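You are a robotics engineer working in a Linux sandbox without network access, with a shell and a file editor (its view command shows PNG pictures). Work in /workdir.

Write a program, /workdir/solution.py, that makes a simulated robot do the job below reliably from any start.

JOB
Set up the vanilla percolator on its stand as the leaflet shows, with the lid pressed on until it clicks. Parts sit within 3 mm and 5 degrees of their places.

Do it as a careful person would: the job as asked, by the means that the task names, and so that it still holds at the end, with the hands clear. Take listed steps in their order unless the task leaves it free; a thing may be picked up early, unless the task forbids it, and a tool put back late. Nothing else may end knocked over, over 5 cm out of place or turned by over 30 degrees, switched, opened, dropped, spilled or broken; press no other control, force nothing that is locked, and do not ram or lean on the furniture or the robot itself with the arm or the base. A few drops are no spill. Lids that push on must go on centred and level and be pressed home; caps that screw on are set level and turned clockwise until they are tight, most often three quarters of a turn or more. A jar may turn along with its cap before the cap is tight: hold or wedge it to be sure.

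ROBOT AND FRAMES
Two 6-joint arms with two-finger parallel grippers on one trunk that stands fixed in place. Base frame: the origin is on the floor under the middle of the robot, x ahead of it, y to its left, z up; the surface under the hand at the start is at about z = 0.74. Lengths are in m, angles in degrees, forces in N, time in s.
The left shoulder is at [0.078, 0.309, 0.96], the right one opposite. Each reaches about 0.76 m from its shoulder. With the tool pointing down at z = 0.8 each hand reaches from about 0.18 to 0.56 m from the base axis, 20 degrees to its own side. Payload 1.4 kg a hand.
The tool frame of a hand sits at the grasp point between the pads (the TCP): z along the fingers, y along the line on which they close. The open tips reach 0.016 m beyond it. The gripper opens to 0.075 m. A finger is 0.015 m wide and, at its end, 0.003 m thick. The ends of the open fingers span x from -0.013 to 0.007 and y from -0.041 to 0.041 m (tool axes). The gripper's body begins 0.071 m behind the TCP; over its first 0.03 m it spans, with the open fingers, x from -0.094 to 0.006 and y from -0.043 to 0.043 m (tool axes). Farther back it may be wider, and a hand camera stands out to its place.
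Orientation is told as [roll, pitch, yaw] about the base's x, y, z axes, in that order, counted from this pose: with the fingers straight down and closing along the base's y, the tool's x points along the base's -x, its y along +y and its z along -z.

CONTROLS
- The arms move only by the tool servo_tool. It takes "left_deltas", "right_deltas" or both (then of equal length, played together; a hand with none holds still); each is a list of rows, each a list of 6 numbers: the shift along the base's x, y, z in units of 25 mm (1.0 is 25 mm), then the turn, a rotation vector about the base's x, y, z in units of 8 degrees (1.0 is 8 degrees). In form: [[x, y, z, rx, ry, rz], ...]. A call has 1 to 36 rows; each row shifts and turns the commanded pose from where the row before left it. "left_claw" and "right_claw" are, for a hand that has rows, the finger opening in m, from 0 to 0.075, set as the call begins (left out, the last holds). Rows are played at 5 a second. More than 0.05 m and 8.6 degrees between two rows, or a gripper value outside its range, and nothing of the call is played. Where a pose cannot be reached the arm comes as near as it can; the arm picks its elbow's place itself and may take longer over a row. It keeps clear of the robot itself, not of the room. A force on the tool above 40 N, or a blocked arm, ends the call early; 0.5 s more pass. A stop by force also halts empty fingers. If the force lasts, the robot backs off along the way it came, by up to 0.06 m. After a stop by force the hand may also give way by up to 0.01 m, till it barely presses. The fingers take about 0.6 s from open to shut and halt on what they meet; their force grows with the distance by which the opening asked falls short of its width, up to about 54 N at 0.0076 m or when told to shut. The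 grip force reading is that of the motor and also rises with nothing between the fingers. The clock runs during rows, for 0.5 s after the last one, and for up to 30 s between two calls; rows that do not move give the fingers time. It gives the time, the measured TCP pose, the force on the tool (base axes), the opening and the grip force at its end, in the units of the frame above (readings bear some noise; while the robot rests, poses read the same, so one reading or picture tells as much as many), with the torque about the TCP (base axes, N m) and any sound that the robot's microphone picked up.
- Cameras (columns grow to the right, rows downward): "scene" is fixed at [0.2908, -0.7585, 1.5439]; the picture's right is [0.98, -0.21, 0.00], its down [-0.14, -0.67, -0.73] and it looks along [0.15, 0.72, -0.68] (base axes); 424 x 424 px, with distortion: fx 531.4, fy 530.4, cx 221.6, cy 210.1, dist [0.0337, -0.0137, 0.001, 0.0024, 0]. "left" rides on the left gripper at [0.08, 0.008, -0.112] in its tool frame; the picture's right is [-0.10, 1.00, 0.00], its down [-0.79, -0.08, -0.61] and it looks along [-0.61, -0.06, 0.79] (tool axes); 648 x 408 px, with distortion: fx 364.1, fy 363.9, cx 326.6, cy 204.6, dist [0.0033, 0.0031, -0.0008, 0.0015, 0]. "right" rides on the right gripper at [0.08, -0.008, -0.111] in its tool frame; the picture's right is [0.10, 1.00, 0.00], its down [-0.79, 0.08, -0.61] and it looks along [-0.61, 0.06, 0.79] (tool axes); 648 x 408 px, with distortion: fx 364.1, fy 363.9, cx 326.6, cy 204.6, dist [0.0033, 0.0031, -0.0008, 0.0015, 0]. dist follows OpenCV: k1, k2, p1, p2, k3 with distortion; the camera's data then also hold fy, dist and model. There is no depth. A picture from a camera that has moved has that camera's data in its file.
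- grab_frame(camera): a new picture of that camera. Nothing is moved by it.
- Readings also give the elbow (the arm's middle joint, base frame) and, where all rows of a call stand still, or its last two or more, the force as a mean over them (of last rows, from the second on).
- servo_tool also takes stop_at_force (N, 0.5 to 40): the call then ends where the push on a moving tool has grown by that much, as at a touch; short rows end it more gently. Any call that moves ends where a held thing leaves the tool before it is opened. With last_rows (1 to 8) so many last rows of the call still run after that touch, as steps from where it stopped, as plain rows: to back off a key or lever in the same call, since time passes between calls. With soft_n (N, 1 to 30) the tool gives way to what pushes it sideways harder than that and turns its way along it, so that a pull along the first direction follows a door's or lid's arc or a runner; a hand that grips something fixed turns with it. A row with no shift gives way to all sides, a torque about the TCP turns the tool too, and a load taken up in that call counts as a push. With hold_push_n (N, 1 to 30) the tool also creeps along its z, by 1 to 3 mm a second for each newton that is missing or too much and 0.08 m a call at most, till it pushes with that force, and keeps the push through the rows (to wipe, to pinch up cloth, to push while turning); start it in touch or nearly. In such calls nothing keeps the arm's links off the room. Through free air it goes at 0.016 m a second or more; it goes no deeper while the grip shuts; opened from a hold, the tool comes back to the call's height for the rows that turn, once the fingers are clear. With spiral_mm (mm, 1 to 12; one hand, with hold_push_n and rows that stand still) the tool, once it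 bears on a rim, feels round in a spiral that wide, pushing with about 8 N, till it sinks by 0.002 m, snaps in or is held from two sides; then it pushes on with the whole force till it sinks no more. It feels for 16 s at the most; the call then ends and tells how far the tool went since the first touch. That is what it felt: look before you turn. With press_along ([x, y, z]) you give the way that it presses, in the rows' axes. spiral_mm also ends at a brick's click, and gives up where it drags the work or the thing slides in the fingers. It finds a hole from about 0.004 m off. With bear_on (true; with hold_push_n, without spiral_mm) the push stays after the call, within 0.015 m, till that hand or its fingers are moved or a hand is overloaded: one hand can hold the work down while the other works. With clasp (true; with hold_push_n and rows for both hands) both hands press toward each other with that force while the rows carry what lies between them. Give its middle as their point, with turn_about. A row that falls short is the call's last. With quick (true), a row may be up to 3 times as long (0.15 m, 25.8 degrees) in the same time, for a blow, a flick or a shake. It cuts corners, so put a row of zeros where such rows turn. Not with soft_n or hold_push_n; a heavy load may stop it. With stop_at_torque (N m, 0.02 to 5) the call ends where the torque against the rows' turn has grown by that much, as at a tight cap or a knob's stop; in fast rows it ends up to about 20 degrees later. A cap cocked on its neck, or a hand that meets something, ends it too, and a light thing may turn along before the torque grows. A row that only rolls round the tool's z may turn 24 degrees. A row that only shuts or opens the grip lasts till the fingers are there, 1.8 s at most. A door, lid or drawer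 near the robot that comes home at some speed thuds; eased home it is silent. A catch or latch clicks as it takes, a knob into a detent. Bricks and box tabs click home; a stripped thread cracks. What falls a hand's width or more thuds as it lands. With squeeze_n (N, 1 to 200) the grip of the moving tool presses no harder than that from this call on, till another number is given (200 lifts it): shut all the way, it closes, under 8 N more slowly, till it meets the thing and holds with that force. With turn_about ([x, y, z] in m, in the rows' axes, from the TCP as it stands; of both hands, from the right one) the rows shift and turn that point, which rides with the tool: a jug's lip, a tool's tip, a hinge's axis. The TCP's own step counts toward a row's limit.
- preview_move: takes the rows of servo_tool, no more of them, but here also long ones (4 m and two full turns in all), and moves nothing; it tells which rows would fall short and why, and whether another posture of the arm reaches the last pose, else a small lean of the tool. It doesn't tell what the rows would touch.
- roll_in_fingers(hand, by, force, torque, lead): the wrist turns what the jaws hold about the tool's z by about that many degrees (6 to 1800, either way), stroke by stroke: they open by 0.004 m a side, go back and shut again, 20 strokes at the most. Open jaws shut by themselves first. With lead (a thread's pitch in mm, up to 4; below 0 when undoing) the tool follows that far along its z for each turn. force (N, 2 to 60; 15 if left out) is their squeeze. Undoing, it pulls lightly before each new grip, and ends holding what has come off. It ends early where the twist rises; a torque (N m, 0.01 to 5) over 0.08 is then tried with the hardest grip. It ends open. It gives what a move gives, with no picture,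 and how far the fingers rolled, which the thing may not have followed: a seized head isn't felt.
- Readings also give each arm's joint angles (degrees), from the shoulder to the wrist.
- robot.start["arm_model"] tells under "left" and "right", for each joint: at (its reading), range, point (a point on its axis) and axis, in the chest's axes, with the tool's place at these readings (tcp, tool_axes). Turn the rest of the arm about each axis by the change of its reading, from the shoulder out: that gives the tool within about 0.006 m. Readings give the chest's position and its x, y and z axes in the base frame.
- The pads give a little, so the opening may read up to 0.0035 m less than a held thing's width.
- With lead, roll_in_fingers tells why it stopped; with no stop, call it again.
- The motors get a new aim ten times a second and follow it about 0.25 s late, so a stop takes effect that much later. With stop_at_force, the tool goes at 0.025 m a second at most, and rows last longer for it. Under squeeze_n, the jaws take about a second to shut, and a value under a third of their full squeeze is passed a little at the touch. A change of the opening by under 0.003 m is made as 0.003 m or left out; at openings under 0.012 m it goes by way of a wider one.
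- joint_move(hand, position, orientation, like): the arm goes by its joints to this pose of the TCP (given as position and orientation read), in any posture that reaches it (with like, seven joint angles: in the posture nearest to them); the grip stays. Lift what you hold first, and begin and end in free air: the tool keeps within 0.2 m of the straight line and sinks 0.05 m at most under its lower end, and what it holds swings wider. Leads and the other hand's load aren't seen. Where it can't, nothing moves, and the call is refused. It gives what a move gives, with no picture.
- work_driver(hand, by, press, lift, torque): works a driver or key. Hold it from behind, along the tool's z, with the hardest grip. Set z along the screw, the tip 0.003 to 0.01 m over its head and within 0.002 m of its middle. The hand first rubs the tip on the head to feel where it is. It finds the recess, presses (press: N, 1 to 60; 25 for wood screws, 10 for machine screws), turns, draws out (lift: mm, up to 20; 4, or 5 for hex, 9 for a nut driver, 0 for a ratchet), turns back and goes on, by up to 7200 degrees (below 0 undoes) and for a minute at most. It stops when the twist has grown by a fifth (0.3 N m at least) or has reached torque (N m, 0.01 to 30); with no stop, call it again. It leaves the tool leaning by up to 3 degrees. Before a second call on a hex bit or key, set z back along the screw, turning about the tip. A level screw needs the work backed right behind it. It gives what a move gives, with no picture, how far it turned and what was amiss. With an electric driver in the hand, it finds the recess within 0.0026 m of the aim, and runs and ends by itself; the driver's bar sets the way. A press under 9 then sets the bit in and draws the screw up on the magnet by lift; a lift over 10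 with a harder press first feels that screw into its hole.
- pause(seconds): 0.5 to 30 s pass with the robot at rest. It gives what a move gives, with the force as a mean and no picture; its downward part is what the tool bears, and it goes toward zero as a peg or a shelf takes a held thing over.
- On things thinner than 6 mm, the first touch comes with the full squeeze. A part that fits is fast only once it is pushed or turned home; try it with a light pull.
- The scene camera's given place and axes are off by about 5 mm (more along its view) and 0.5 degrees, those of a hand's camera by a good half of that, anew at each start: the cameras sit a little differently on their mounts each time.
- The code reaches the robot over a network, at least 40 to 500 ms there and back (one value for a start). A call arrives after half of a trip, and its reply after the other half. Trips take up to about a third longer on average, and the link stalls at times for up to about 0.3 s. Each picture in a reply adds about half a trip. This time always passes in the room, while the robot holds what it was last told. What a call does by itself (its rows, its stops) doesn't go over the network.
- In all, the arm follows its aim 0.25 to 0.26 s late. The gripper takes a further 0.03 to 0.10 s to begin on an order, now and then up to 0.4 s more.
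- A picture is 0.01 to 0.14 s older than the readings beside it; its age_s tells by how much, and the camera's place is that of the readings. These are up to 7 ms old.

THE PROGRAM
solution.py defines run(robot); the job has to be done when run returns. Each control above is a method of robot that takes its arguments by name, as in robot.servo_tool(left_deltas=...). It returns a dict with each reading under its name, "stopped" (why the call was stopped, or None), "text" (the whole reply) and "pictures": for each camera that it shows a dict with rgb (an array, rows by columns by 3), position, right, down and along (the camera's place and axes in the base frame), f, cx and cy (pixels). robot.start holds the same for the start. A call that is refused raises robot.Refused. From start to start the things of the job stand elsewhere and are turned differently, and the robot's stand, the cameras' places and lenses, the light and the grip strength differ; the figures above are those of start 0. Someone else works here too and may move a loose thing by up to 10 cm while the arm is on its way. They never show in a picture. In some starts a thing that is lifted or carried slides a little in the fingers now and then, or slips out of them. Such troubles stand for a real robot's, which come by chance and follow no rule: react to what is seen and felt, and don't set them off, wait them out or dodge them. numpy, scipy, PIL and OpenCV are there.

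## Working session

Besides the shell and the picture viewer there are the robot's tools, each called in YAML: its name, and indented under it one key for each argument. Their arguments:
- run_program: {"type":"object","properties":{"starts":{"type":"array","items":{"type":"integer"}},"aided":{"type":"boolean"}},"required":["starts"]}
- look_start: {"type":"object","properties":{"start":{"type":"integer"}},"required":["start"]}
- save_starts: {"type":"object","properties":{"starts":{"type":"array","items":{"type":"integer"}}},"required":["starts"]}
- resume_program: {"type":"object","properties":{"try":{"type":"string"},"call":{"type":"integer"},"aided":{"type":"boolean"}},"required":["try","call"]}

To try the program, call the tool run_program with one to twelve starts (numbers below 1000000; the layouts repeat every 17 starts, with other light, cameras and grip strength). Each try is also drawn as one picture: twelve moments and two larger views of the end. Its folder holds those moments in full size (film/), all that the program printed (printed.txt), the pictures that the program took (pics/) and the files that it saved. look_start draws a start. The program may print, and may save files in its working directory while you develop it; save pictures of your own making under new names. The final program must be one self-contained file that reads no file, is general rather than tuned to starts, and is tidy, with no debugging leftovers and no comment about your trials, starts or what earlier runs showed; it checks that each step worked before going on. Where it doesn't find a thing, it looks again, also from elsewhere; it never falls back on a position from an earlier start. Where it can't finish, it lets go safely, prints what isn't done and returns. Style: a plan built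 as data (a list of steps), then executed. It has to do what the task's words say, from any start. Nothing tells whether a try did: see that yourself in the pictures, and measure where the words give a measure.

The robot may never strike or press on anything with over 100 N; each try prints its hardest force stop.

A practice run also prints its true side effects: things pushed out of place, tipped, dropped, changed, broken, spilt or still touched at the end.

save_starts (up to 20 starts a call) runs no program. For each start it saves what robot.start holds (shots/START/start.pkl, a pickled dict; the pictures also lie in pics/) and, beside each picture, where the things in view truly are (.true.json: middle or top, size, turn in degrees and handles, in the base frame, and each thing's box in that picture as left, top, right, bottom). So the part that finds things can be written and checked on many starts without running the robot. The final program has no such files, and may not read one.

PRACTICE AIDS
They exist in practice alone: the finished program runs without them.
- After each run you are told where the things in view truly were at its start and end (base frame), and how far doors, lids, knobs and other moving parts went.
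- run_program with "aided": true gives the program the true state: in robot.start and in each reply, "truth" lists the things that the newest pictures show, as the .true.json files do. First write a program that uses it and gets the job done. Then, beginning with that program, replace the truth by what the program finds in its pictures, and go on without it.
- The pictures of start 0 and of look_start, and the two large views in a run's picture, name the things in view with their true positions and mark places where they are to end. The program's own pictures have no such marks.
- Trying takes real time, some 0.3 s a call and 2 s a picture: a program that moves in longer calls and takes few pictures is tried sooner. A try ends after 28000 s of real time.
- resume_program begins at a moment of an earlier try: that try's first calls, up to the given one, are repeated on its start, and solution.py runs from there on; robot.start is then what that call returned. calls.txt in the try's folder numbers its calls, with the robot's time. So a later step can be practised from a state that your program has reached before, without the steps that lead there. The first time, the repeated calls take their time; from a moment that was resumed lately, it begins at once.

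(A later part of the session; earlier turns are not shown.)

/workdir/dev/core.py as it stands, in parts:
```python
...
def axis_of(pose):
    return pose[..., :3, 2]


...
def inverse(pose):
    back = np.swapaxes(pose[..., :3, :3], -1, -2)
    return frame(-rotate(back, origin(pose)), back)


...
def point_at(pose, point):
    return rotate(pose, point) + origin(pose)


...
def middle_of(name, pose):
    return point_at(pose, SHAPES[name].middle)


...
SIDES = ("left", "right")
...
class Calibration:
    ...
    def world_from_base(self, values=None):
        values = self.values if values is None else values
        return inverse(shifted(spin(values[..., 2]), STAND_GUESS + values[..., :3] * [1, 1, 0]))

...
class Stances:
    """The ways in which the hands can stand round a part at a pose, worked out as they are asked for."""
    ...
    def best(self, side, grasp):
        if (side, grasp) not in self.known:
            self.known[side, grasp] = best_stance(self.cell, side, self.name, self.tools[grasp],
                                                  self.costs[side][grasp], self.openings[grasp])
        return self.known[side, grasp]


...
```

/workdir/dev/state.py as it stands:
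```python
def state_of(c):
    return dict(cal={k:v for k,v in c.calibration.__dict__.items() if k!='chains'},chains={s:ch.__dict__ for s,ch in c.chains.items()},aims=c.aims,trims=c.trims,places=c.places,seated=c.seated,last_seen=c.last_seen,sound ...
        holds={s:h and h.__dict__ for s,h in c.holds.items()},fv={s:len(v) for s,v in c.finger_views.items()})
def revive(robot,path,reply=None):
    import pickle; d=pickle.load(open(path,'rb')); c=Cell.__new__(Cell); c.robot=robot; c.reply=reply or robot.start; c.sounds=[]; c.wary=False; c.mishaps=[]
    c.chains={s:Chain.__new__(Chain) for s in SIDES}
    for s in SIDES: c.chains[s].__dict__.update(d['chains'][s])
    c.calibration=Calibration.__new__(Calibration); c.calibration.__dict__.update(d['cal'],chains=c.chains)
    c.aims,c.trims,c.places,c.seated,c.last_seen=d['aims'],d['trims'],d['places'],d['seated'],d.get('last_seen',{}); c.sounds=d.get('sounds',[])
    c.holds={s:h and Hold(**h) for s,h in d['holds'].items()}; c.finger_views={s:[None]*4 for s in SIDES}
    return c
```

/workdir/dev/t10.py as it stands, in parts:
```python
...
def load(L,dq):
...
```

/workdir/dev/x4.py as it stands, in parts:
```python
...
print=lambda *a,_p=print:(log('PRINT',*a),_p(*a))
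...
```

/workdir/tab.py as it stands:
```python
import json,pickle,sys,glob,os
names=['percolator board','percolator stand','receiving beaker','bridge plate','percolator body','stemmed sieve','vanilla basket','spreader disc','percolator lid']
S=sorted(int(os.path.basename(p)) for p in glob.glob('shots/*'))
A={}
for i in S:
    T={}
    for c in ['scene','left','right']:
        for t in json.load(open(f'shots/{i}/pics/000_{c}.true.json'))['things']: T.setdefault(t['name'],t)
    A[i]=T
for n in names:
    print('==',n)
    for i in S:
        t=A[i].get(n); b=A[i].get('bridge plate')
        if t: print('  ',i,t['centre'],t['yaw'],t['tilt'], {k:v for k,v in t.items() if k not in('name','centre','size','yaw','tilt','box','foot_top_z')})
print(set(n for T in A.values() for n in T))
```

```bash
cd /workdir/dev; sed -n 18,66p ../runs/028_start144/log.txt | cut -c1-200; ls ../runs/028_start144/film; cd ..; python3 tab.py 2>/dev/null | head -40
```

```text
===== stand the beaker in the ring
move beaker left a30 cost 0.2
-- take
#27 t77 l <genexpr> n15 [-116.7 307.8 130.5] lag [-0.3 -1.9 -1.6] F [0.4, 0.2, -0.4] w75.0 
  #28 sight_rest beaker q0.78 m[129]/[156] [-85.6 326.1 -1.5] tilt 16.5 moved [-0.4 -0.3 0.3] 0.2deg ERR [-0.5 0.0 0.2] truetilt 17
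#29 t80 l <genexpr> n8 [-109.4 340.7  85.6] lag [-0.3 -0.7 -1.6] F [0.6, 0.7, -1.1] w71.0 
  #30 sight_rest beaker q0.64 m[106]/[156] [-85.5 326.1 -1.4] tilt 16.5 moved [0.1 0.0 0.1] 0.7deg ERR [-0.7 -0.0 0.2] truetilt 17
#31 t82 l <genexpr> n7 [-98.4 340.5 59.1] lag [-3.6 0.7 0.1] F [-1.7, -0.1, 0.7] w71.0 
#32 t84 l <genexpr> n3 [-94.6 340.1 58.9] lag [-2.6 0.9 0.1] F [-1.7, -0.6, -0.2] w71.0 
  #33 sight_rest beaker q0.59 m[98]/[156] [-85.2 326.1 -1.3] tilt 16.4 moved [ 0.3 -0.0 0.5] 1.0deg ERR [-0.6 -0.1 0.4] truetilt 17
#34 t86 l <genexpr> n3 [-87.5 339.7 48.2] lag [-1.5 1.3 1.3] F [-1.7, -0.3, -0.2] w71.0 
#35 t87 l <genexpr> n3 [-86.8 338.7 47.6] lag [0.2 0.8 1.8] F [0.0, 0.2, 0.2] w71.0 
#36 t88 l <genexpr> n3 [-88.8 338.4 45.6] lag [-0.2 0.3 0.2] F [0.2, 0.1, -0.9] w71.0 
#37 t91 l <genexpr> n4 [-88.9 338.4 45.1] lag [-0.3 0.3 -0.3] F [0.1, 0.1, 1.5] w47.1 
#38 t94 l <genexpr> n10 beaker [-89.8 325.1 30.5] tilt 16.5 lag [-3.9 -0.2 -4.2] F [-0.4, -0.1, -1.1] w47.1 
  #39 sight_load beaker q0.56 m[87]/[145] [-90.2 325.8 30.8] tilt 16.2 moved [-0.5 0.6 0.3] 0.8deg ERR [-1.3 0.6 0.5] truetilt 17
#41 t105 l <genexpr> n44 beaker [-2.9 2.0 36.4] tilt 1.0 lag [-2.2 1.6 -6.5] F [2.7, -0.8, -0.9] w47.1 
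#42 t106 l <genexpr> n3 beaker [-0.4 0.0 37.7] tilt 0.1 lag [-2.1 1.2 -5.1] F [3.9, -3.1, -0.7] w47.1 
#43 t111 r <genexpr> n17 [-155.6 -79.1  83.6] lag [1.0 0.5 1.1] F [0.7, 0.3, 0.2] w75.0 
  #45 sight_load beaker q0.58 m[96 62]/[144 119] [ 0.6 -0.3 36.6] tilt 0.1 moved [ 1.1 -0.6 -0.4] 0.2deg ERR [-0.4 0.7 0.4] truetilt 2
#46 t114 l <genexpr> n3 beaker [ 0.0 -0.7 30.6] tilt 0.1 lag [-1.7 0.7 -3.1] F [1.5, -0.8, -0.1] w47.1 
#47 t115 l <genexpr> n3 beaker [-0.4 -0.2 26.6] tilt 0.2 lag [-2.2 1.2 -2.2] F [-0.5, 0.1, 0.0] w47.1 
#48 t116 l <genexpr> n3 beaker [ 1.3 1.3 25.5] tilt 0.2 lag [-0.9 2.6 -1.5] F [-3.3, 0.5, -1.2] w47.1 
#49 t118 l <genexpr> n3 beaker [-0.4 -1.1 25.9] tilt 0.3 lag [-1.7 1.4 -0.4] F [-2.9, 1.6, -0.4] w47.1 
  #51 sight_load beaker q0.59 m[98 63]/[144 116] [ 0.1 -0.9 26.4] tilt 0.1 moved [0.3 0.2 0.4] 0.2deg ERR [0.0 0.1 0.2] truetilt 1
#52 t120 l <genexpr> n3 beaker [ 0.4 -0.7 25.5] tilt 0.1 lag [-0.8 0.9 0.8] F [-1.2, -0.1, -1.4] w47.1 
#53 t122 l <genexpr> n3 beaker [ 0.9 -0.8 25.3] tilt 0.2 lag [-0.1 0.4 1.3] F [0.9, -0.3, 0.7] w47.1 
#54 t123 l <genexpr> n3 beaker [-1.7 0.7 20.5] tilt 0.2 lag [-1.8 1.0 -3.1] F [1.8, -1.0, -1.4] w47.1 
#55 t124 l <genexpr> n3 beaker [-2.1 1.5 21.8] tilt 0.5 lag [-3.3 2.1 -6.1] F [0.1, 0.7, -0.9] w47.1 
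#56 t126 l <genexpr> n3 beaker [ 1.1 0.1 21.2] tilt 0.3 lag [-0.5 1.2 1.9] F [4.8, -3.3, 0.1] w47.1 
#57 t127 l <genexpr> n3 beaker [-0.7 0.4 17.7] tilt 0.1 lag [-0.8 1.4 -0.8] F [3.7, -2.1, -0.3] w47.1 
#58 t128 l <genexpr> n3 beaker [-0.9 0.2 16.8] tilt 0.1 lag [-1.3 1.5 0.3] F [-2.9, 1.7, 0.1] w47.1 
#59 t130 l <genexpr> n4 [-2.2 2.1 65.8] lag [0.7 1.1 1.4] F [7.2, -3.7, -0.5] w61.0 
#60 t133 l <genexpr> n10 [-15.6 19.0 104.0] lag [-1.2 -1.3 -4.2] F [4.1, -4.2, -0.2] w61.0 
  #62 sight_rest beaker q0.70 m[ 98 100]/[141 132] [-1.0 0.6 16.9] tilt 0.9 moved [-0.2 0.4 0.6] 0.8deg ERR [-0.2 1.0 0.7] truetilt 0
===== put the bridge plate on the pins
move plate left a38 cost 1.4
-- take
#63 t138 r <genexpr> n17 [-209.8 -290.7 209.3] lag [-0.9 -0.3 -2.8] F [1.0, -0.1, -1.0] w75.0 
#64 t143 l <genexpr> n18 [ 33.1 272.7 152.5] lag [-1.9 -0.5 1.1] F [-4.0, 0.4, -1.3] w75.0 
TROUBLE the body has been moved
PRINT Trying to put the bridge plate on the pins: the body has been moved.
#66 t146 l <genexpr> n11 [-79.7 143.5 149.7] lag [-0.7 -1.2 -3.0] F [0.9, -0.2, 0.2] w75.0 
#68 t152 l <genexpr> n19 [-78.2 56.2 134.1] lag [-0.8 0.2 1.6] F [-1.6, 2.0, -0.4] w75.0 
  #69 recall body q0.21 m[24 68]/[207 223] [-25.1 132.3  0.9] tilt 2.3 moved [1.0 2.8 1.0] 2.1deg ERR [ 1.4 -46.4 18.5] truetilt 86
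  #69 recall body q0.17 m[32]/[177] [-1.3 -1.9 66.3] tilt 0.9 moved [-1.3 -1.9 0.5] 0.9deg ERR [ 26.1 -178.3  83.9] truetilt 86
identify 2 missing [] hints [] {'plate': '[ 80.3 200.2  7.2] tilt 0.3', 'basket': '[-108.9 -243.4  0.4] tilt 0.3', 'disc': '[ 40.1 -115.3  0.0] tilt 0.3', 'lid': '[ 34.3 -184.3  -0.0] tilt 0.3', 'siev
===== put the bridge plate on the pins
move plate left a38 cost 1.4
00_0s.png
01_16s.png
02_32s.png
03_55s.png
04_82s.png
05_94s.png
06_111s.png
07_124s.png
08_143s.png
09_168s.png
10_192s.png
11_222s.png
== percolator board
   1 [0.53, -0.09, 0.76] -90.0 0 {}
   2 [0.53, 0.01, 0.76] -90.0 0 {}
   3 [0.53, -0.14, 0.76] -90.0 0 {}
   4 [0.53, -0.09, 0.76] -90.0 0 {}
   7 [0.53, -0.04, 0.76] -90.0 0 {}
   11 [0.53, -0.09, 0.76] -90.0 0 {}
   13 [0.53, -0.04, 0.76] -90.0 0 {}
   14 [0.58, -0.14, 0.76] -90.0 0 {}
   16 [0.53, -0.09, 0.76] -90.0 0 {}
== percolator stand
   1 [0.51, -0.09, 0.799] -90.0 0 {}
   2 [0.51, 0.01, 0.799] -90.0 0 {}
   3 [0.51, -0.14, 0.799] -90.0 0 {}
   4 [0.51, -0.09, 0.799] -90.0 0 {}
   7 [0.51, -0.04, 0.799] -90.0 0 {}
   11 [0.51, -0.09, 0.799] -90.0 0 {}
   13 [0.51, -0.04, 0.799] -90.0 0 {}
   14 [0.56, -0.14, 0.799] -90.0 0 {}
   16 [0.51, -0.09, 0.799] -90.0 0 {}
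== receiving beaker
   0 [0.451, 0.122, 0.776] 178.0 0 {}
   1 [0.434, 0.072, 0.776] -51.0 0 {}
   2 [0.399, 0.129, 0.776] 25.0 0 {}
   3 [0.375, 0.049, 0.773] -174.0 16 {}
   4 [0.397, 0.077, 0.776] 32.0 0 {}
   5 [0.478, 0.172, 0.776] 41.0 0 {}
   6 [0.484, 0.055, 0.776] 87.0 0 {}
   7 [0.527, 0.291, 0.774] -125.0 21 {}
   8 [0.425, 0.294, 0.773] 149.0 17 {}
   9 [0.482, 0.062, 0.776] -166.0 0 {}
   10 [0.489, 0.046, 0.776] -90.0 0 {}
   11 [0.528, 0.245, 0.773] 101.0 16 {}
   12 [0.375, -0.003, 0.773] 139.0 16 {}
   13 [0.456, 0.294, 0.773] -32.0 17 {}
   14 [0.508, 0.057, 0.776] -109.0 0 {}
   15 [0.438, 0.068, 0.776] 76.0 0 {}
   16 [0.431, 0.073, 0.776] 150.0 0 {}
== bridge plate
   0 [0.59, 0.16, 0.76] -90.0 0 {}
```

View /workdir/runs/028_start144/film.png

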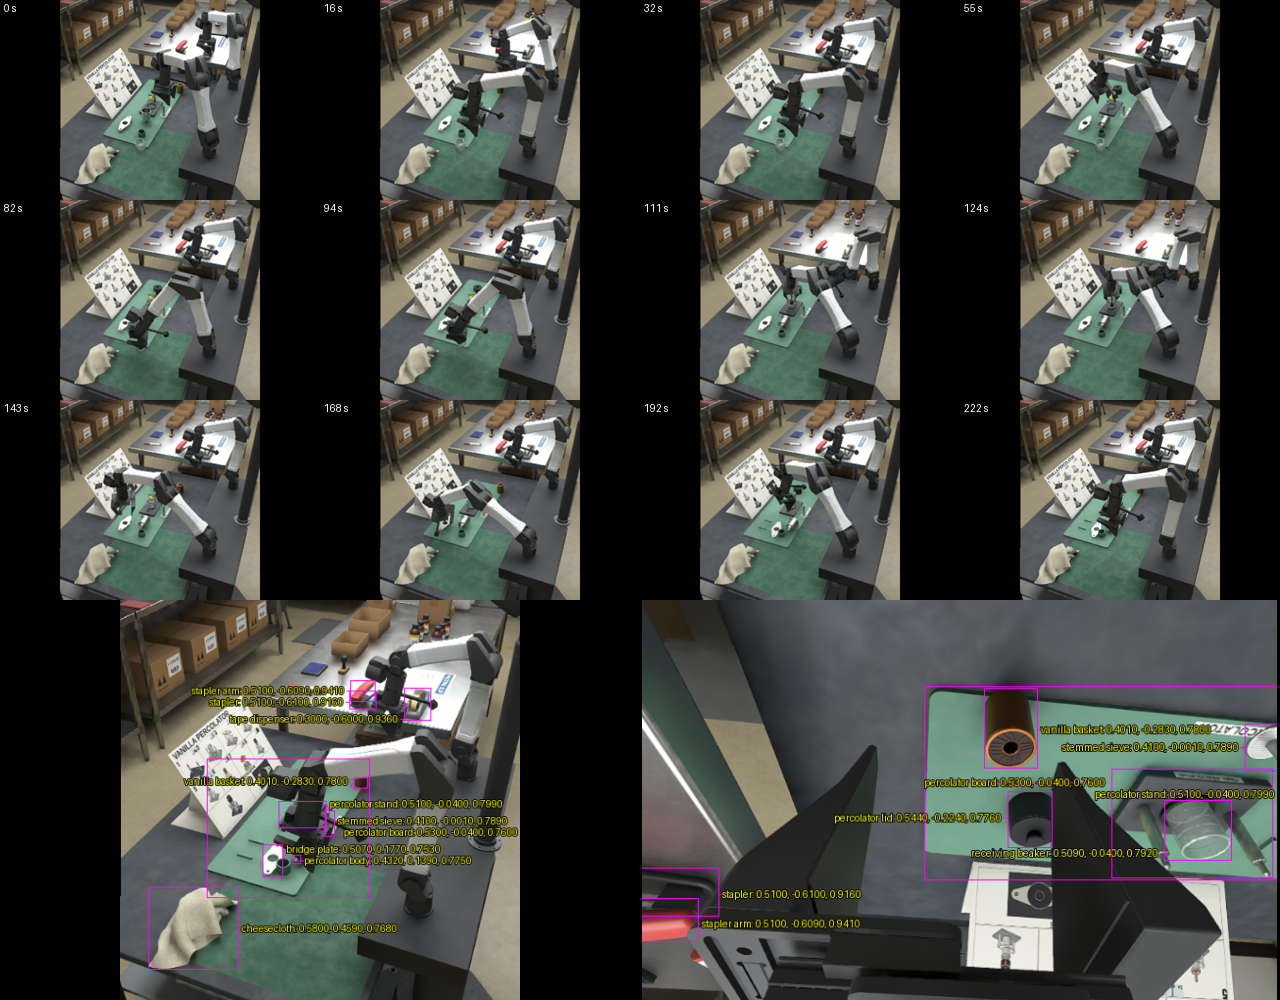

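```bash
cd /workdir/dev; python3 - <<'EOF'
import pickle
f=open('../runs/028_start144/rec.pkl','rb'); n=-1
while n<70:
    name,k,r=pickle.load(f); n+=1
    for t in r.get('truth') or []:
        if t['name']=='percolator body': print(n,name,round(r.get('time',0)),t['centre'],t['tilt'],r.get('heard',''))
    if 'heard' in r: print(n,'HEARD',r['heard'])
EOF
cd ..; python3 tab.py | grep -A18 "== percolator body"; grep -h -c "" runs/02[5678]*/log.txt | head -0; grep -l "body has been moved\|body is not where\|body has shifted" runs/02[2-8]*/log.txt
```

```text
0 start 0 [0.484, 0.089, 0.793] 0 
1 servo_tool 4 [0.484, 0.089, 0.793] 0 
2 servo_tool 9 [0.484, 0.089, 0.793] 0 
3 grab_frame 0 [0.484, 0.089, 0.793] 0 
4 servo_tool 12 [0.484, 0.089, 0.793] 0 
5 grab_frame 0 [0.484, 0.089, 0.793] 0 
6 servo_tool 16 [0.484, 0.089, 0.793] 0 
7 grab_frame 0 [0.484, 0.089, 0.793] 0 
8 servo_tool 20 [0.484, 0.089, 0.793] 0 
9 grab_frame 0 [0.484, 0.089, 0.793] 0 
10 servo_tool 23 [0.484, 0.089, 0.793] 0 
11 grab_frame 0 [0.484, 0.089, 0.793] 0 
12 servo_tool 27 [0.484, 0.089, 0.793] 0 
13 grab_frame 0 [0.484, 0.089, 0.793] 0 
14 servo_tool 32 [0.484, 0.089, 0.793] 0 
15 servo_tool 36 [0.484, 0.089, 0.793] 0 
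16 grab_frame 0 [0.484, 0.089, 0.793] 0 
17 servo_tool 40 [0.484, 0.089, 0.793] 0 
18 grab_frame 0 [0.484, 0.089, 0.793] 0 
19 servo_tool 44 [0.484, 0.089, 0.793] 0 
20 grab_frame 0 [0.484, 0.089, 0.793] 0 
21 servo_tool 48 [0.484, 0.089, 0.793] 0 
22 grab_frame 0 [0.484, 0.089, 0.793] 0 
23 servo_tool 51 [0.484, 0.089, 0.793] 0 
24 grab_frame 0 [0.484, 0.089, 0.793] 0 
25 servo_tool 55 [0.483, 0.137, 0.775] 86 
26 grab_frame 0 [0.483, 0.137, 0.775] 86 
27 servo_tool 77 [0.483, 0.137, 0.775] 86 
28 grab_frame 0 [0.483, 0.137, 0.775] 86 
29 servo_tool 80 [0.483, 0.137, 0.775] 86 
30 grab_frame 0 [0.483, 0.137, 0.775] 86 
31 servo_tool 82 [0.483, 0.137, 0.775] 86 
32 servo_tool 84 [0.483, 0.137, 0.775] 86 
33 grab_frame 0 [0.483, 0.137, 0.775] 86 
34 servo_tool 86 [0.483, 0.137, 0.775] 86 
35 servo_tool 87 [0.483, 0.137, 0.775] 86 
36 servo_tool 88 [0.483, 0.137, 0.775] 86 
37 servo_tool 91 [0.483, 0.137, 0.775] 86 
38 servo_tool 94 [0.483, 0.137, 0.775] 86 
39 grab_frame 0 [0.483, 0.137, 0.775] 86 
40 servo_tool 103 [0.483, 0.137, 0.775] 86 
41 servo_tool 105 [0.483, 0.137, 0.775] 86 
42 servo_tool 106 [0.483, 0.137, 0.775] 86 
43 servo_tool 111 [0.483, 0.137, 0.775] 86 
44 grab_frame 0 [0.483, 0.137, 0.775] 86 
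45 grab_frame 0 [0.483, 0.137, 0.775] 86 
46 servo_tool 114 [0.483, 0.137, 0.775] 86 
47 servo_tool 115 [0.483, 0.137, 0.775] 86 
48 servo_tool 116 [0.483, 0.137, 0.775] 86 
49 servo_tool 118 [0.483, 0.137, 0.775] 86 
50 grab_frame 0 [0.483, 0.137, 0.775] 86 
51 grab_frame 0 [0.483, 0.137, 0.775] 86 
52 servo_tool 120 [0.483, 0.137, 0.775] 86 
53 servo_tool 122 [0.483, 0.137, 0.775] 86 
54 servo_tool 123 [0.483, 0.137, 0.775] 86 
55 servo_tool 124 [0.483, 0.137, 0.775] 86 
56 servo_tool 126 [0.483, 0.137, 0.775] 86 
57 servo_tool 127 [0.483, 0.137, 0.775] 86 
58 servo_tool 128 [0.483, 0.137, 0.775] 86 
59 servo_tool 130 [0.483, 0.137, 0.775] 86 
60 servo_tool 133 [0.483, 0.137, 0.775] 86 
61 grab_frame 0 [0.483, 0.137, 0.775] 86 
62 grab_frame 0 [0.483, 0.137, 0.775] 86 
63 servo_tool 138 [0.483, 0.137, 0.775] 86 
64 servo_tool 143 [0.483, 0.137, 0.775] 86 
65 grab_frame 0 [0.483, 0.137, 0.775] 86 
66 servo_tool 146 [0.483, 0.137, 0.775] 86 
67 grab_frame 0 [0.483, 0.137, 0.775] 86 
68 servo_tool 152 [0.483, 0.137, 0.775] 86 
69 grab_frame 0 [0.483, 0.137, 0.775] 86 
70 servo_tool 159 [0.483, 0.137, 0.775] 86 
== percolator body
   0 [0.41, 0.236, 0.793] 57.0 0 {}
   1 [0.414, 0.275, 0.767] -14.0 86 {}
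   2 [0.382, 0.243, 0.785] 157.0 0 {}
   3 [0.501, 0.261, 0.767] -162.0 86 {}
   4 [0.349, 0.161, 0.767] -96.0 86 {}
   5 [0.473, 0.284, 0.793] -157.0 0 {}
   6 [0.398, 0.08, 0.793] -126.0 0 {}
   7 [0.437, 0.277, 0.793] 16.0 0 {}
   8 [0.484, 0.089, 0.793] -114.0 0 {}
   9 [0.358, 0.218, 0.785] -131.0 0 {}
   10 [0.426, 0.258, 0.767] 167.0 86 {}
   11 [0.407, 0.095, 0.793] 179.0 0 {}
   12 [0.404, 0.112, 0.793] -115.0 0 {}
   13 [0.445, 0.136, 0.793] -57.0 0 {}
   14 [0.523, 0.164, 0.793] 24.0 0 {}
   15 [0.406, 0.193, 0.793] -173.0 0 {}
   16 [0.499, 0.218, 0.793] -142.0 0 {}
== stemmed sieve
runs/022_start88/log.txt
runs/028_start144/log.txt
```

```bash
cd /workdir/dev; export OMP_NUM_THREADS=1 OPENBLAS_NUM_THREADS=1; cat t10.py; cat t39.py | head -40; grep -n "FORCED\|=====\|TROUBLE\|RELAY\|identify\|^move" ../runs/028_start147/log.txt | cut -c1-300 | tail -32; ls ../runs/028_start147
```

```text
"""offline plans: t10.py dq4 layout..."""
from core import *; import pickle,glob,sys,time,json,os
exec(open('/workdir/dev/state.py').read())
class R: start=None
def txt(n,m):
    T=inverse(m.hold.grip); al=angle_between(axis_of(T),-UP)/DEG*np.sign(-T[2,0])
    return '%s %s a%.0f h%.0f r%.0f k%.0f c%.1f'%(n[:3],m.side[0],al,origin(T)[2]*1e3,length(origin(T)[:2])*1e3,length(turn_vector((m.grasp@m.hold.grip)[:3,:3]))/DEG,m.cost)
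def load(L,dq):
    if L==14:
        c=revive(R,sorted(glob.glob('/workdir/runs/016_start65/state_*.pkl'),key=lambda p:int(p.split('_')[-1][:-4]))[1],{'a':1})
        c.reply=pickle.load(open('/workdir/shots/14/start.pkl','rb'))
    else: c=pickle.load(open(glob.glob(f'/workdir/runs/01[01]_start{L+34}')[0]+'/cell.pkl','rb'))
    st=pickle.load(open(f'/workdir/shots/{L}/start.pkl','rb')); cal=Calibration(c.chains,c.calibration.mounts)
    t=[t for f in glob.glob(f'/workdir/shots/{L}/pics/*.true.json') for t in (lambda j:j if isinstance(j,list) else j['things'])(json.load(open(f))) if t['name']=='bridge plate'][0]
    cal.values[:2]=np.array(t['centre'][:2])-[.08,.2]-STAND_GUESS[:2]
    for s in SIDES: cal.values[cal.columns(s)[9]]=dq*DEG
    c.places['plate']=least_turned(c.places['plate']); c.calibration=cal; c.seated=[]; c.mishaps=[]; c.last_seen={}
    return c
if __name__=='__main__':
  for a in sys.argv[2:]:
    c=load(int(a),float(sys.argv[1])); o=[]; t=time.time(); first=dict(c.places)
    for n in SEATS:
        B=seat_stances(c,n); m=best_move(Stances(c,n,c.places[n]),B)
        if m:
            if m.cost>2.5 or n in os.environ.get('SHOW',''): o.append(txt(n,m))
        if not m or m.cost>7:
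            now=c.places; c.places=first; m=best_relay(c,Stances(c,n,c.places[n]),B); c.places=now
            o.append('RELAY '+(txt(n,m)+' to %s %s'%((middle_of(n,m.goal)*1e3).round(),axis_of(m.goal).round(1)) if m else n+' NONE'))
        c.places[n]=seat_of(c,n); c.seated.append(n)
    try: s,T,_=pressing_stance(c); o.append('press %s %.0f'%(s[0],angle_between(axis_of(T),-UP)/DEG))
    except Impasse: o.append('NO PRESS')
    print(int(a)%17,' | '.join(o),'%.0fs'%(time.time()-t),flush=True)
from core import *
def width(low,reach,lean,dz=0,dx=0):
    lean*=DEG
    height = low + (16 - reach) * math.cos(lean) + 5 * abs(math.sin(lean))
    tool = tool_pose(UP * height * MM, lean, 0) @ frame(-UP * reach * MM)
    z=np.linspace(16,-71,400)[:,None]; I=lambda k:np.interp(-z,-FINGER[:,0],FINGER[:,k]); s=np.linspace(0,1,100)
    x=I(1)*s+I(2)*(1-s); p=apply(tool,np.stack([x,0*x,z+0*x],-1).reshape(-1,3)*MM)/MM+[dx,0,dz]
    inner=(I(3)+0*x).ravel()
    m=(abs(p[:,0])<29)&(p[:,2]>77)&(p[:,2]<79.3)
    return 2*(np.sqrt(29**2-p[m,0]**2)-inner[m]).max() if m.any() else 0
for a in [] and [(50,8,38),(50,8,45),(40,7,52),(40,7,75),(40,7,90),(35,7,30),(35,7,38),(35,7,45),(35,7,52),(35,7,60),(35,7,75),(35,7,82),(35,7,90),(35,9,38),(35,9,52),(35,9,75),(40,7,38),(40,8,38),(50,8,30),(50,8,22)]:
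    print(a,[round(width(*a,dz),1) for dz in (-3,0,3)],[round(width(*a,0,dx),1) for dx in (-2,2)])
print()
c,h,w,cost=grasps('body')
for T in h:
    lean=angle_between(axis_of(T),-UP)/DEG*np.sign(-T[2,0]); print('%.0f/h%.0f'%(lean,origin(T)[2]*1e3),end=' ')
print()
for lo,re in (50,8),(44,8),(40,7),(40,9),(37,8),(35,7):
    print(lo,re,' '.join('%d:%.0f'%(l,width(lo,re,l,1.5)) for l in np.arange(-165,181,7.5)))
116:move body left a82 cost 0.1
156:===== lower the sieve into the body
157:move sieve right a30 cost 0.1
195:===== slide the basket over the stem
196:move basket right a38 cost 0.8
211:FORCED DROP basket [ -90.8 -322.2  81.2] tilt 3.0
214:TROUBLE the basket was dropped
219:identify 2 missing [] hints [] {'disc': '[127.5 -10.2 -0.1] tilt 0.3', 'lid': '[ 90.3 -220.5  0.1] tilt 0.6', 'basket': '[-100.6 -437.6  14.4] tilt 90.9'}
220:===== slide the basket over the stem
223:move basket None
224:RELAY basket None
225:TROUBLE no hand can bring the basket to its seat
227:===== slide the basket over the stem
230:move basket None
231:RELAY basket None
232:TROUBLE no hand can bring the basket to its seat
234:===== slide the basket over the stem
237:move basket None
238:RELAY basket None
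239:TROUBLE no hand can bring the basket to its seat
241:===== slide the basket over the stem
244:move basket None
245:RELAY basket None
246:TROUBLE no hand can bring the basket to its seat
248:===== slide the basket over the stem
251:move basket None
252:RELAY basket None
253:TROUBLE no hand can bring the basket to its seat
255:===== slide the basket over the stem
258:move basket None
259:RELAY basket None
260:TROUBLE no hand can bring the basket to its seat
calls.txt
film
film.png
fits.pkl
log.txt
pics
printed.txt
rec.pkl
solution.py
state_117.pkl
state_156.pkl
state_192.pkl
state_211.pkl
state_213.pkl
state_215.pkl
state_217.pkl
state_219.pkl
state_221.pkl
state_26.pkl
state_60.pkl
state_97.pkl
```

```bash
cd /workdir/dev; export OMP_NUM_THREADS=1 OPENBLAS_NUM_THREADS=1; cat > t44.py <<'EOF'
"""why no grip: t44.py RUN STATE part"""
from core import *; import pickle,sys,time
exec(open('/workdir/dev/state.py').read())
class R: start=None
def state(run,n):
    f=open(f'/workdir/runs/{run}/rec.pkl','rb'); reply=None
    for i in range(n+1):
        _,k,r=pickle.load(f)
        if 'left_position' in r: reply=r
    return revive(R,f'/workdir/runs/{run}/state_{n}.pkl',reply)
def why(c,name):
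    A=Stances(c,name,c.places[name]); full=c.obstacles
    print('middle',(middle_of(name,c.places[name])*1e3).round(),'axis',axis_of(c.places[name]).round(2),'base',(point_at(inverse(c.calibration.world_from_base()),middle_of(name,c.places[name]))*1e3).round())
    obs=full([name]); names=['GROUND','FIX','NEIGH','TRUNK']+[n for n in c.places if n!=name]
    for s in SIDES:
        print(s,'reachable',np.isfinite(A.costs[s]).sum())
        for drop in [None]+list(range(len(names))):
            c.obstacles=lambda without=():[o for i,o in enumerate(obs) if i!=drop]; A.known={}
            b=[A.best(s,g)[0] for g in range(len(A.tools))]
            print('   without',drop is not None and names[drop],'n',np.isfinite(b).sum(),'best %.1f'%min(b))
    c.obstacles=full
if __name__=='__main__':
    c=state(sys.argv[1],int(sys.argv[2])); why(c,sys.argv[3])
EOF
python3 t44.py 028_start147 221 basket; python3 t44.py 028_start144 88 plate; ls ../runs/028_start147/pics | tail -5
```

```text
middle [-129. -448.   12.] axis [-0.96 -0.27  0.03] base [ 382. -539.  760.]
left reachable 0
   without False n 0 best inf
   without GROUND n 0 best inf
   without FIX n 0 best inf
   without NEIGH n 0 best inf
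   without TRUNK n 0 best inf
   without disc n 0 best inf
   without lid n 0 best inf
   without beaker n 0 best inf
   without plate n 0 best inf
   without body n 0 best inf
   without sieve n 0 best inf
right reachable 1612
   without False n 0 best inf
   without GROUND n 74 best 0.4
   without FIX n 0 best inf
   without NEIGH n 149 best 0.1
   without TRUNK n 0 best inf
   without disc n 0 best inf
   without lid n 0 best inf
   without beaker n 0 best inf
   without plate n 0 best inf
   without body n 0 best inf
   without sieve n 0 best inf
middle [ -3. 218.   5.] axis [-0. -0.  1.] base [508. 177. 753.]
left reachable 250
   without False n 0 best inf
   without GROUND n 0 best inf
   without FIX n 42 best 2.1
   without NEIGH n 0 best inf
   without TRUNK n 0 best inf
   without basket n 0 best inf
   without disc n 0 best inf
   without lid n 0 best inf
   without sieve n 0 best inf
   without beaker n 0 best inf
   without body n 28 best 1.6
right reachable 10
   without False n 0 best inf
   without GROUND n 0 best inf
   without FIX n 1 best 2.7
   without NEIGH n 0 best inf
   without TRUNK n 0 best inf
   without basket n 0 best inf
   without disc n 0 best inf
   without lid n 0 best inf
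   without sieve n 0 best inf
   without beaker n 0 best inf
   without body n 0 best inf
256_right.png
259_right.json
259_right.png
261_right.json
261_right.png
```

```bash
cd /workdir/dev; python3 - <<'EOF'
import cv2,numpy as np,glob
fs=sorted(glob.glob('../runs/028_start147/pics/2[01][0-9]_right.png'))[-4:]; print(fs)
ims=[cv2.imread(f)[::-1,::-1] for f in fs]
cv2.imwrite('/tmp/fit.png',np.vstack([np.hstack(ims[:2]),np.hstack(ims[2:])]))
EOF
```

```text
['../runs/028_start147/pics/202_right.png', '../runs/028_start147/pics/206_right.png', '../runs/028_start147/pics/211_right.png']Traceback (most recent call last):
  File "<stdin>", line 4, in <module>
    return _nx.concatenate(arrs, 0, dtype=dtype, casting=casting)
           ~~~~~~~~~~~~~~~^^^^^^^^^^^^^^^^^^^^^^^^^^^^^^^^^^^^^^^
ValueError: all the input array dimensions except for the concatenation axis must match exactly, but along dimension 1, the array at index 0 has size 1296 and the array at index 1 has size 648
```

View /tmp/fit.png

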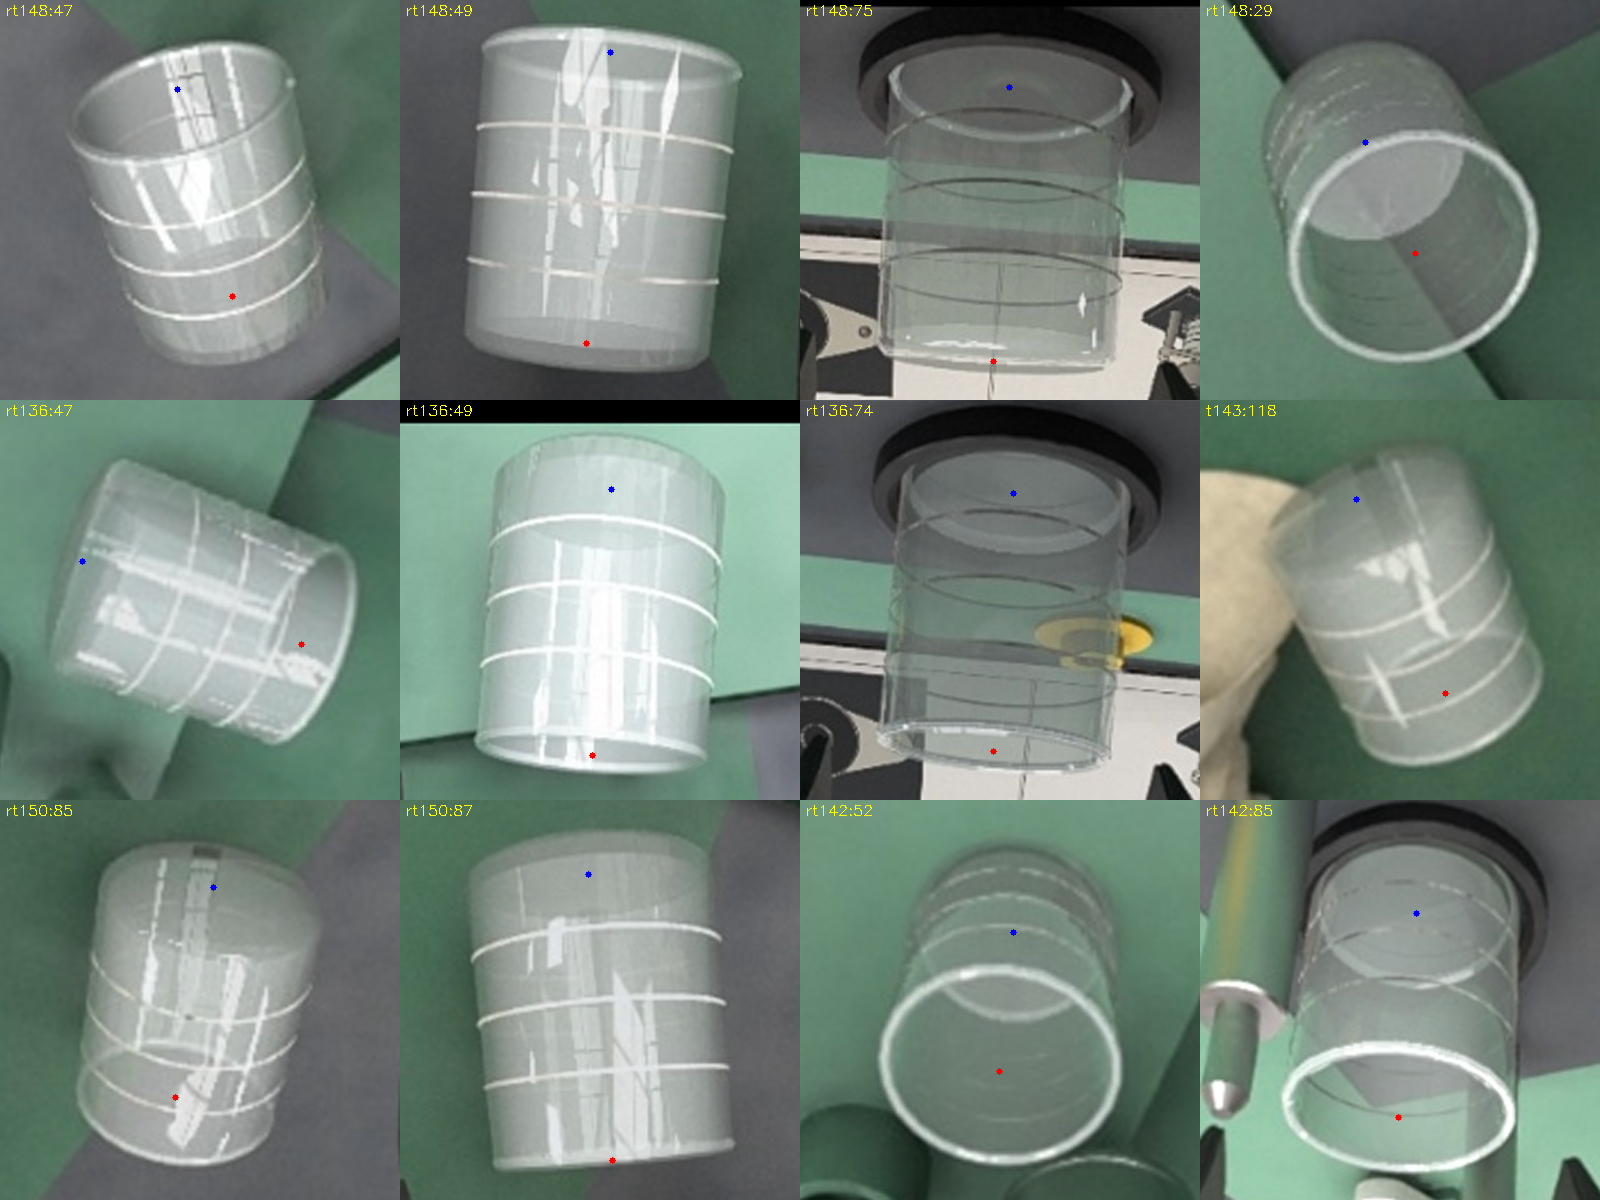

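View /workdir/runs/028_start147/film.png

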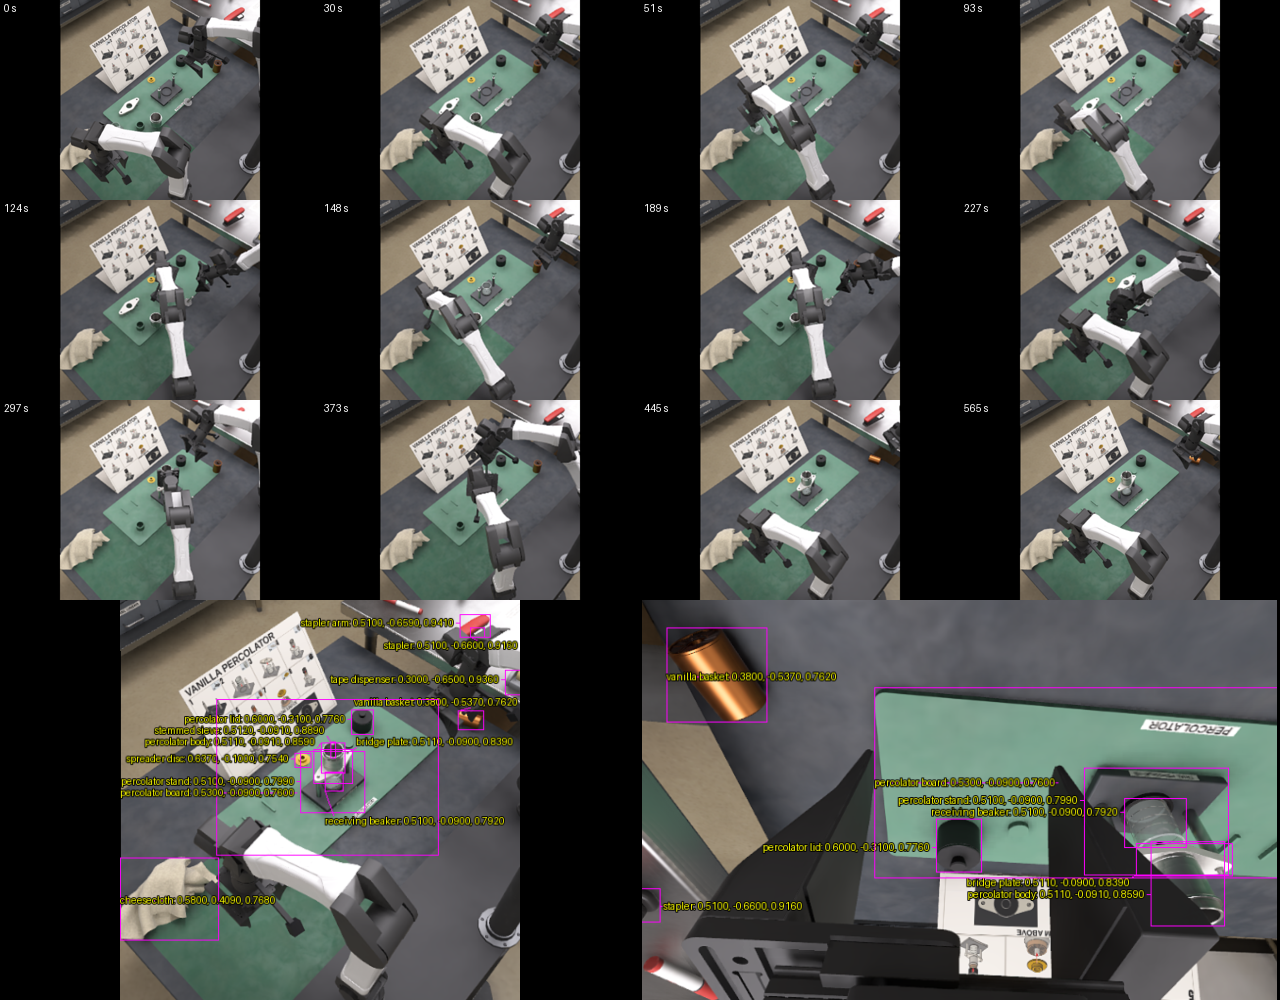

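```bash
cd /workdir/dev; python3 - <<'EOF'
import pickle
for run,part in (('028_start145','percolator body'),('028_start157','receiving beaker')):
    f=open(f'../runs/{run}/rec.pkl','rb'); n=-1; last=None
    try:
      while True:
        name,k,r=pickle.load(f); n+=1
        for t in r.get('truth') or []:
            if t['name']==part and t['centre']!=last: last=t['centre']; o=(n,name,t['centre'],t['tilt'],t.get('turn'))
    except EOFError: print(run,o)
EOF
grep -n "FORCED\|TROUBLE\|RELAY\|PRINT" ../runs/028_start145/log.txt ../runs/028_start157/log.txt | cut -c1-200 | tail -20
```

```text
028_start145 (134, 'servo_tool', [0.159, 0.391, 0.767], 86, None)
028_start157 (52, 'servo_tool', [0.12, -0.03, 0.764], 91, None)
../runs/028_start145/log.txt:39:FORCED DROP beaker [-38.0 144.4 37.6] tilt 0.5
../runs/028_start145/log.txt:42:TROUBLE the beaker was dropped
../runs/028_start145/log.txt:43:PRINT Trying to stand the beaker in the ring: the beaker was dropped.
../runs/028_start145/log.txt:132:FORCED DROP body [-150.6 274.4  22.8] tilt 8.3
../runs/028_start145/log.txt:135:TROUBLE the body was dropped
../runs/028_start145/log.txt:136:PRINT Trying to hang the body in the plate: the body was dropped.
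../runs/028_start145/log.txt:242:PRINT Giving up: cannot find the body.
../runs/028_start145/log.txt:244:PRINT LEFT ['hang the body in the plate'] 1643 81
../runs/028_start157/log.txt:18:RELAY disc right cost 2.1 to [-20.0 160.0  0.0] tilt 0.0
../runs/028_start157/log.txt:25:TROUBLE the disc has been moved
../runs/028_start157/log.txt:27:PRINT Trying to bring hidden parts forward: the disc has been moved.
../runs/028_start157/log.txt:50:FORCED DROP beaker [-108.7 162.1 116.1] tilt 2.4
../runs/028_start157/log.txt:53:TROUBLE the beaker was dropped
../runs/028_start157/log.txt:54:PRINT Trying to stand the beaker in the ring: the beaker was dropped.
../runs/028_start157/log.txt:171:PRINT Giving up: cannot find the beaker.
../runs/028_start157/log.txt:173:PRINT LEFT ['stand the beaker in the ring'] 1211 75
```

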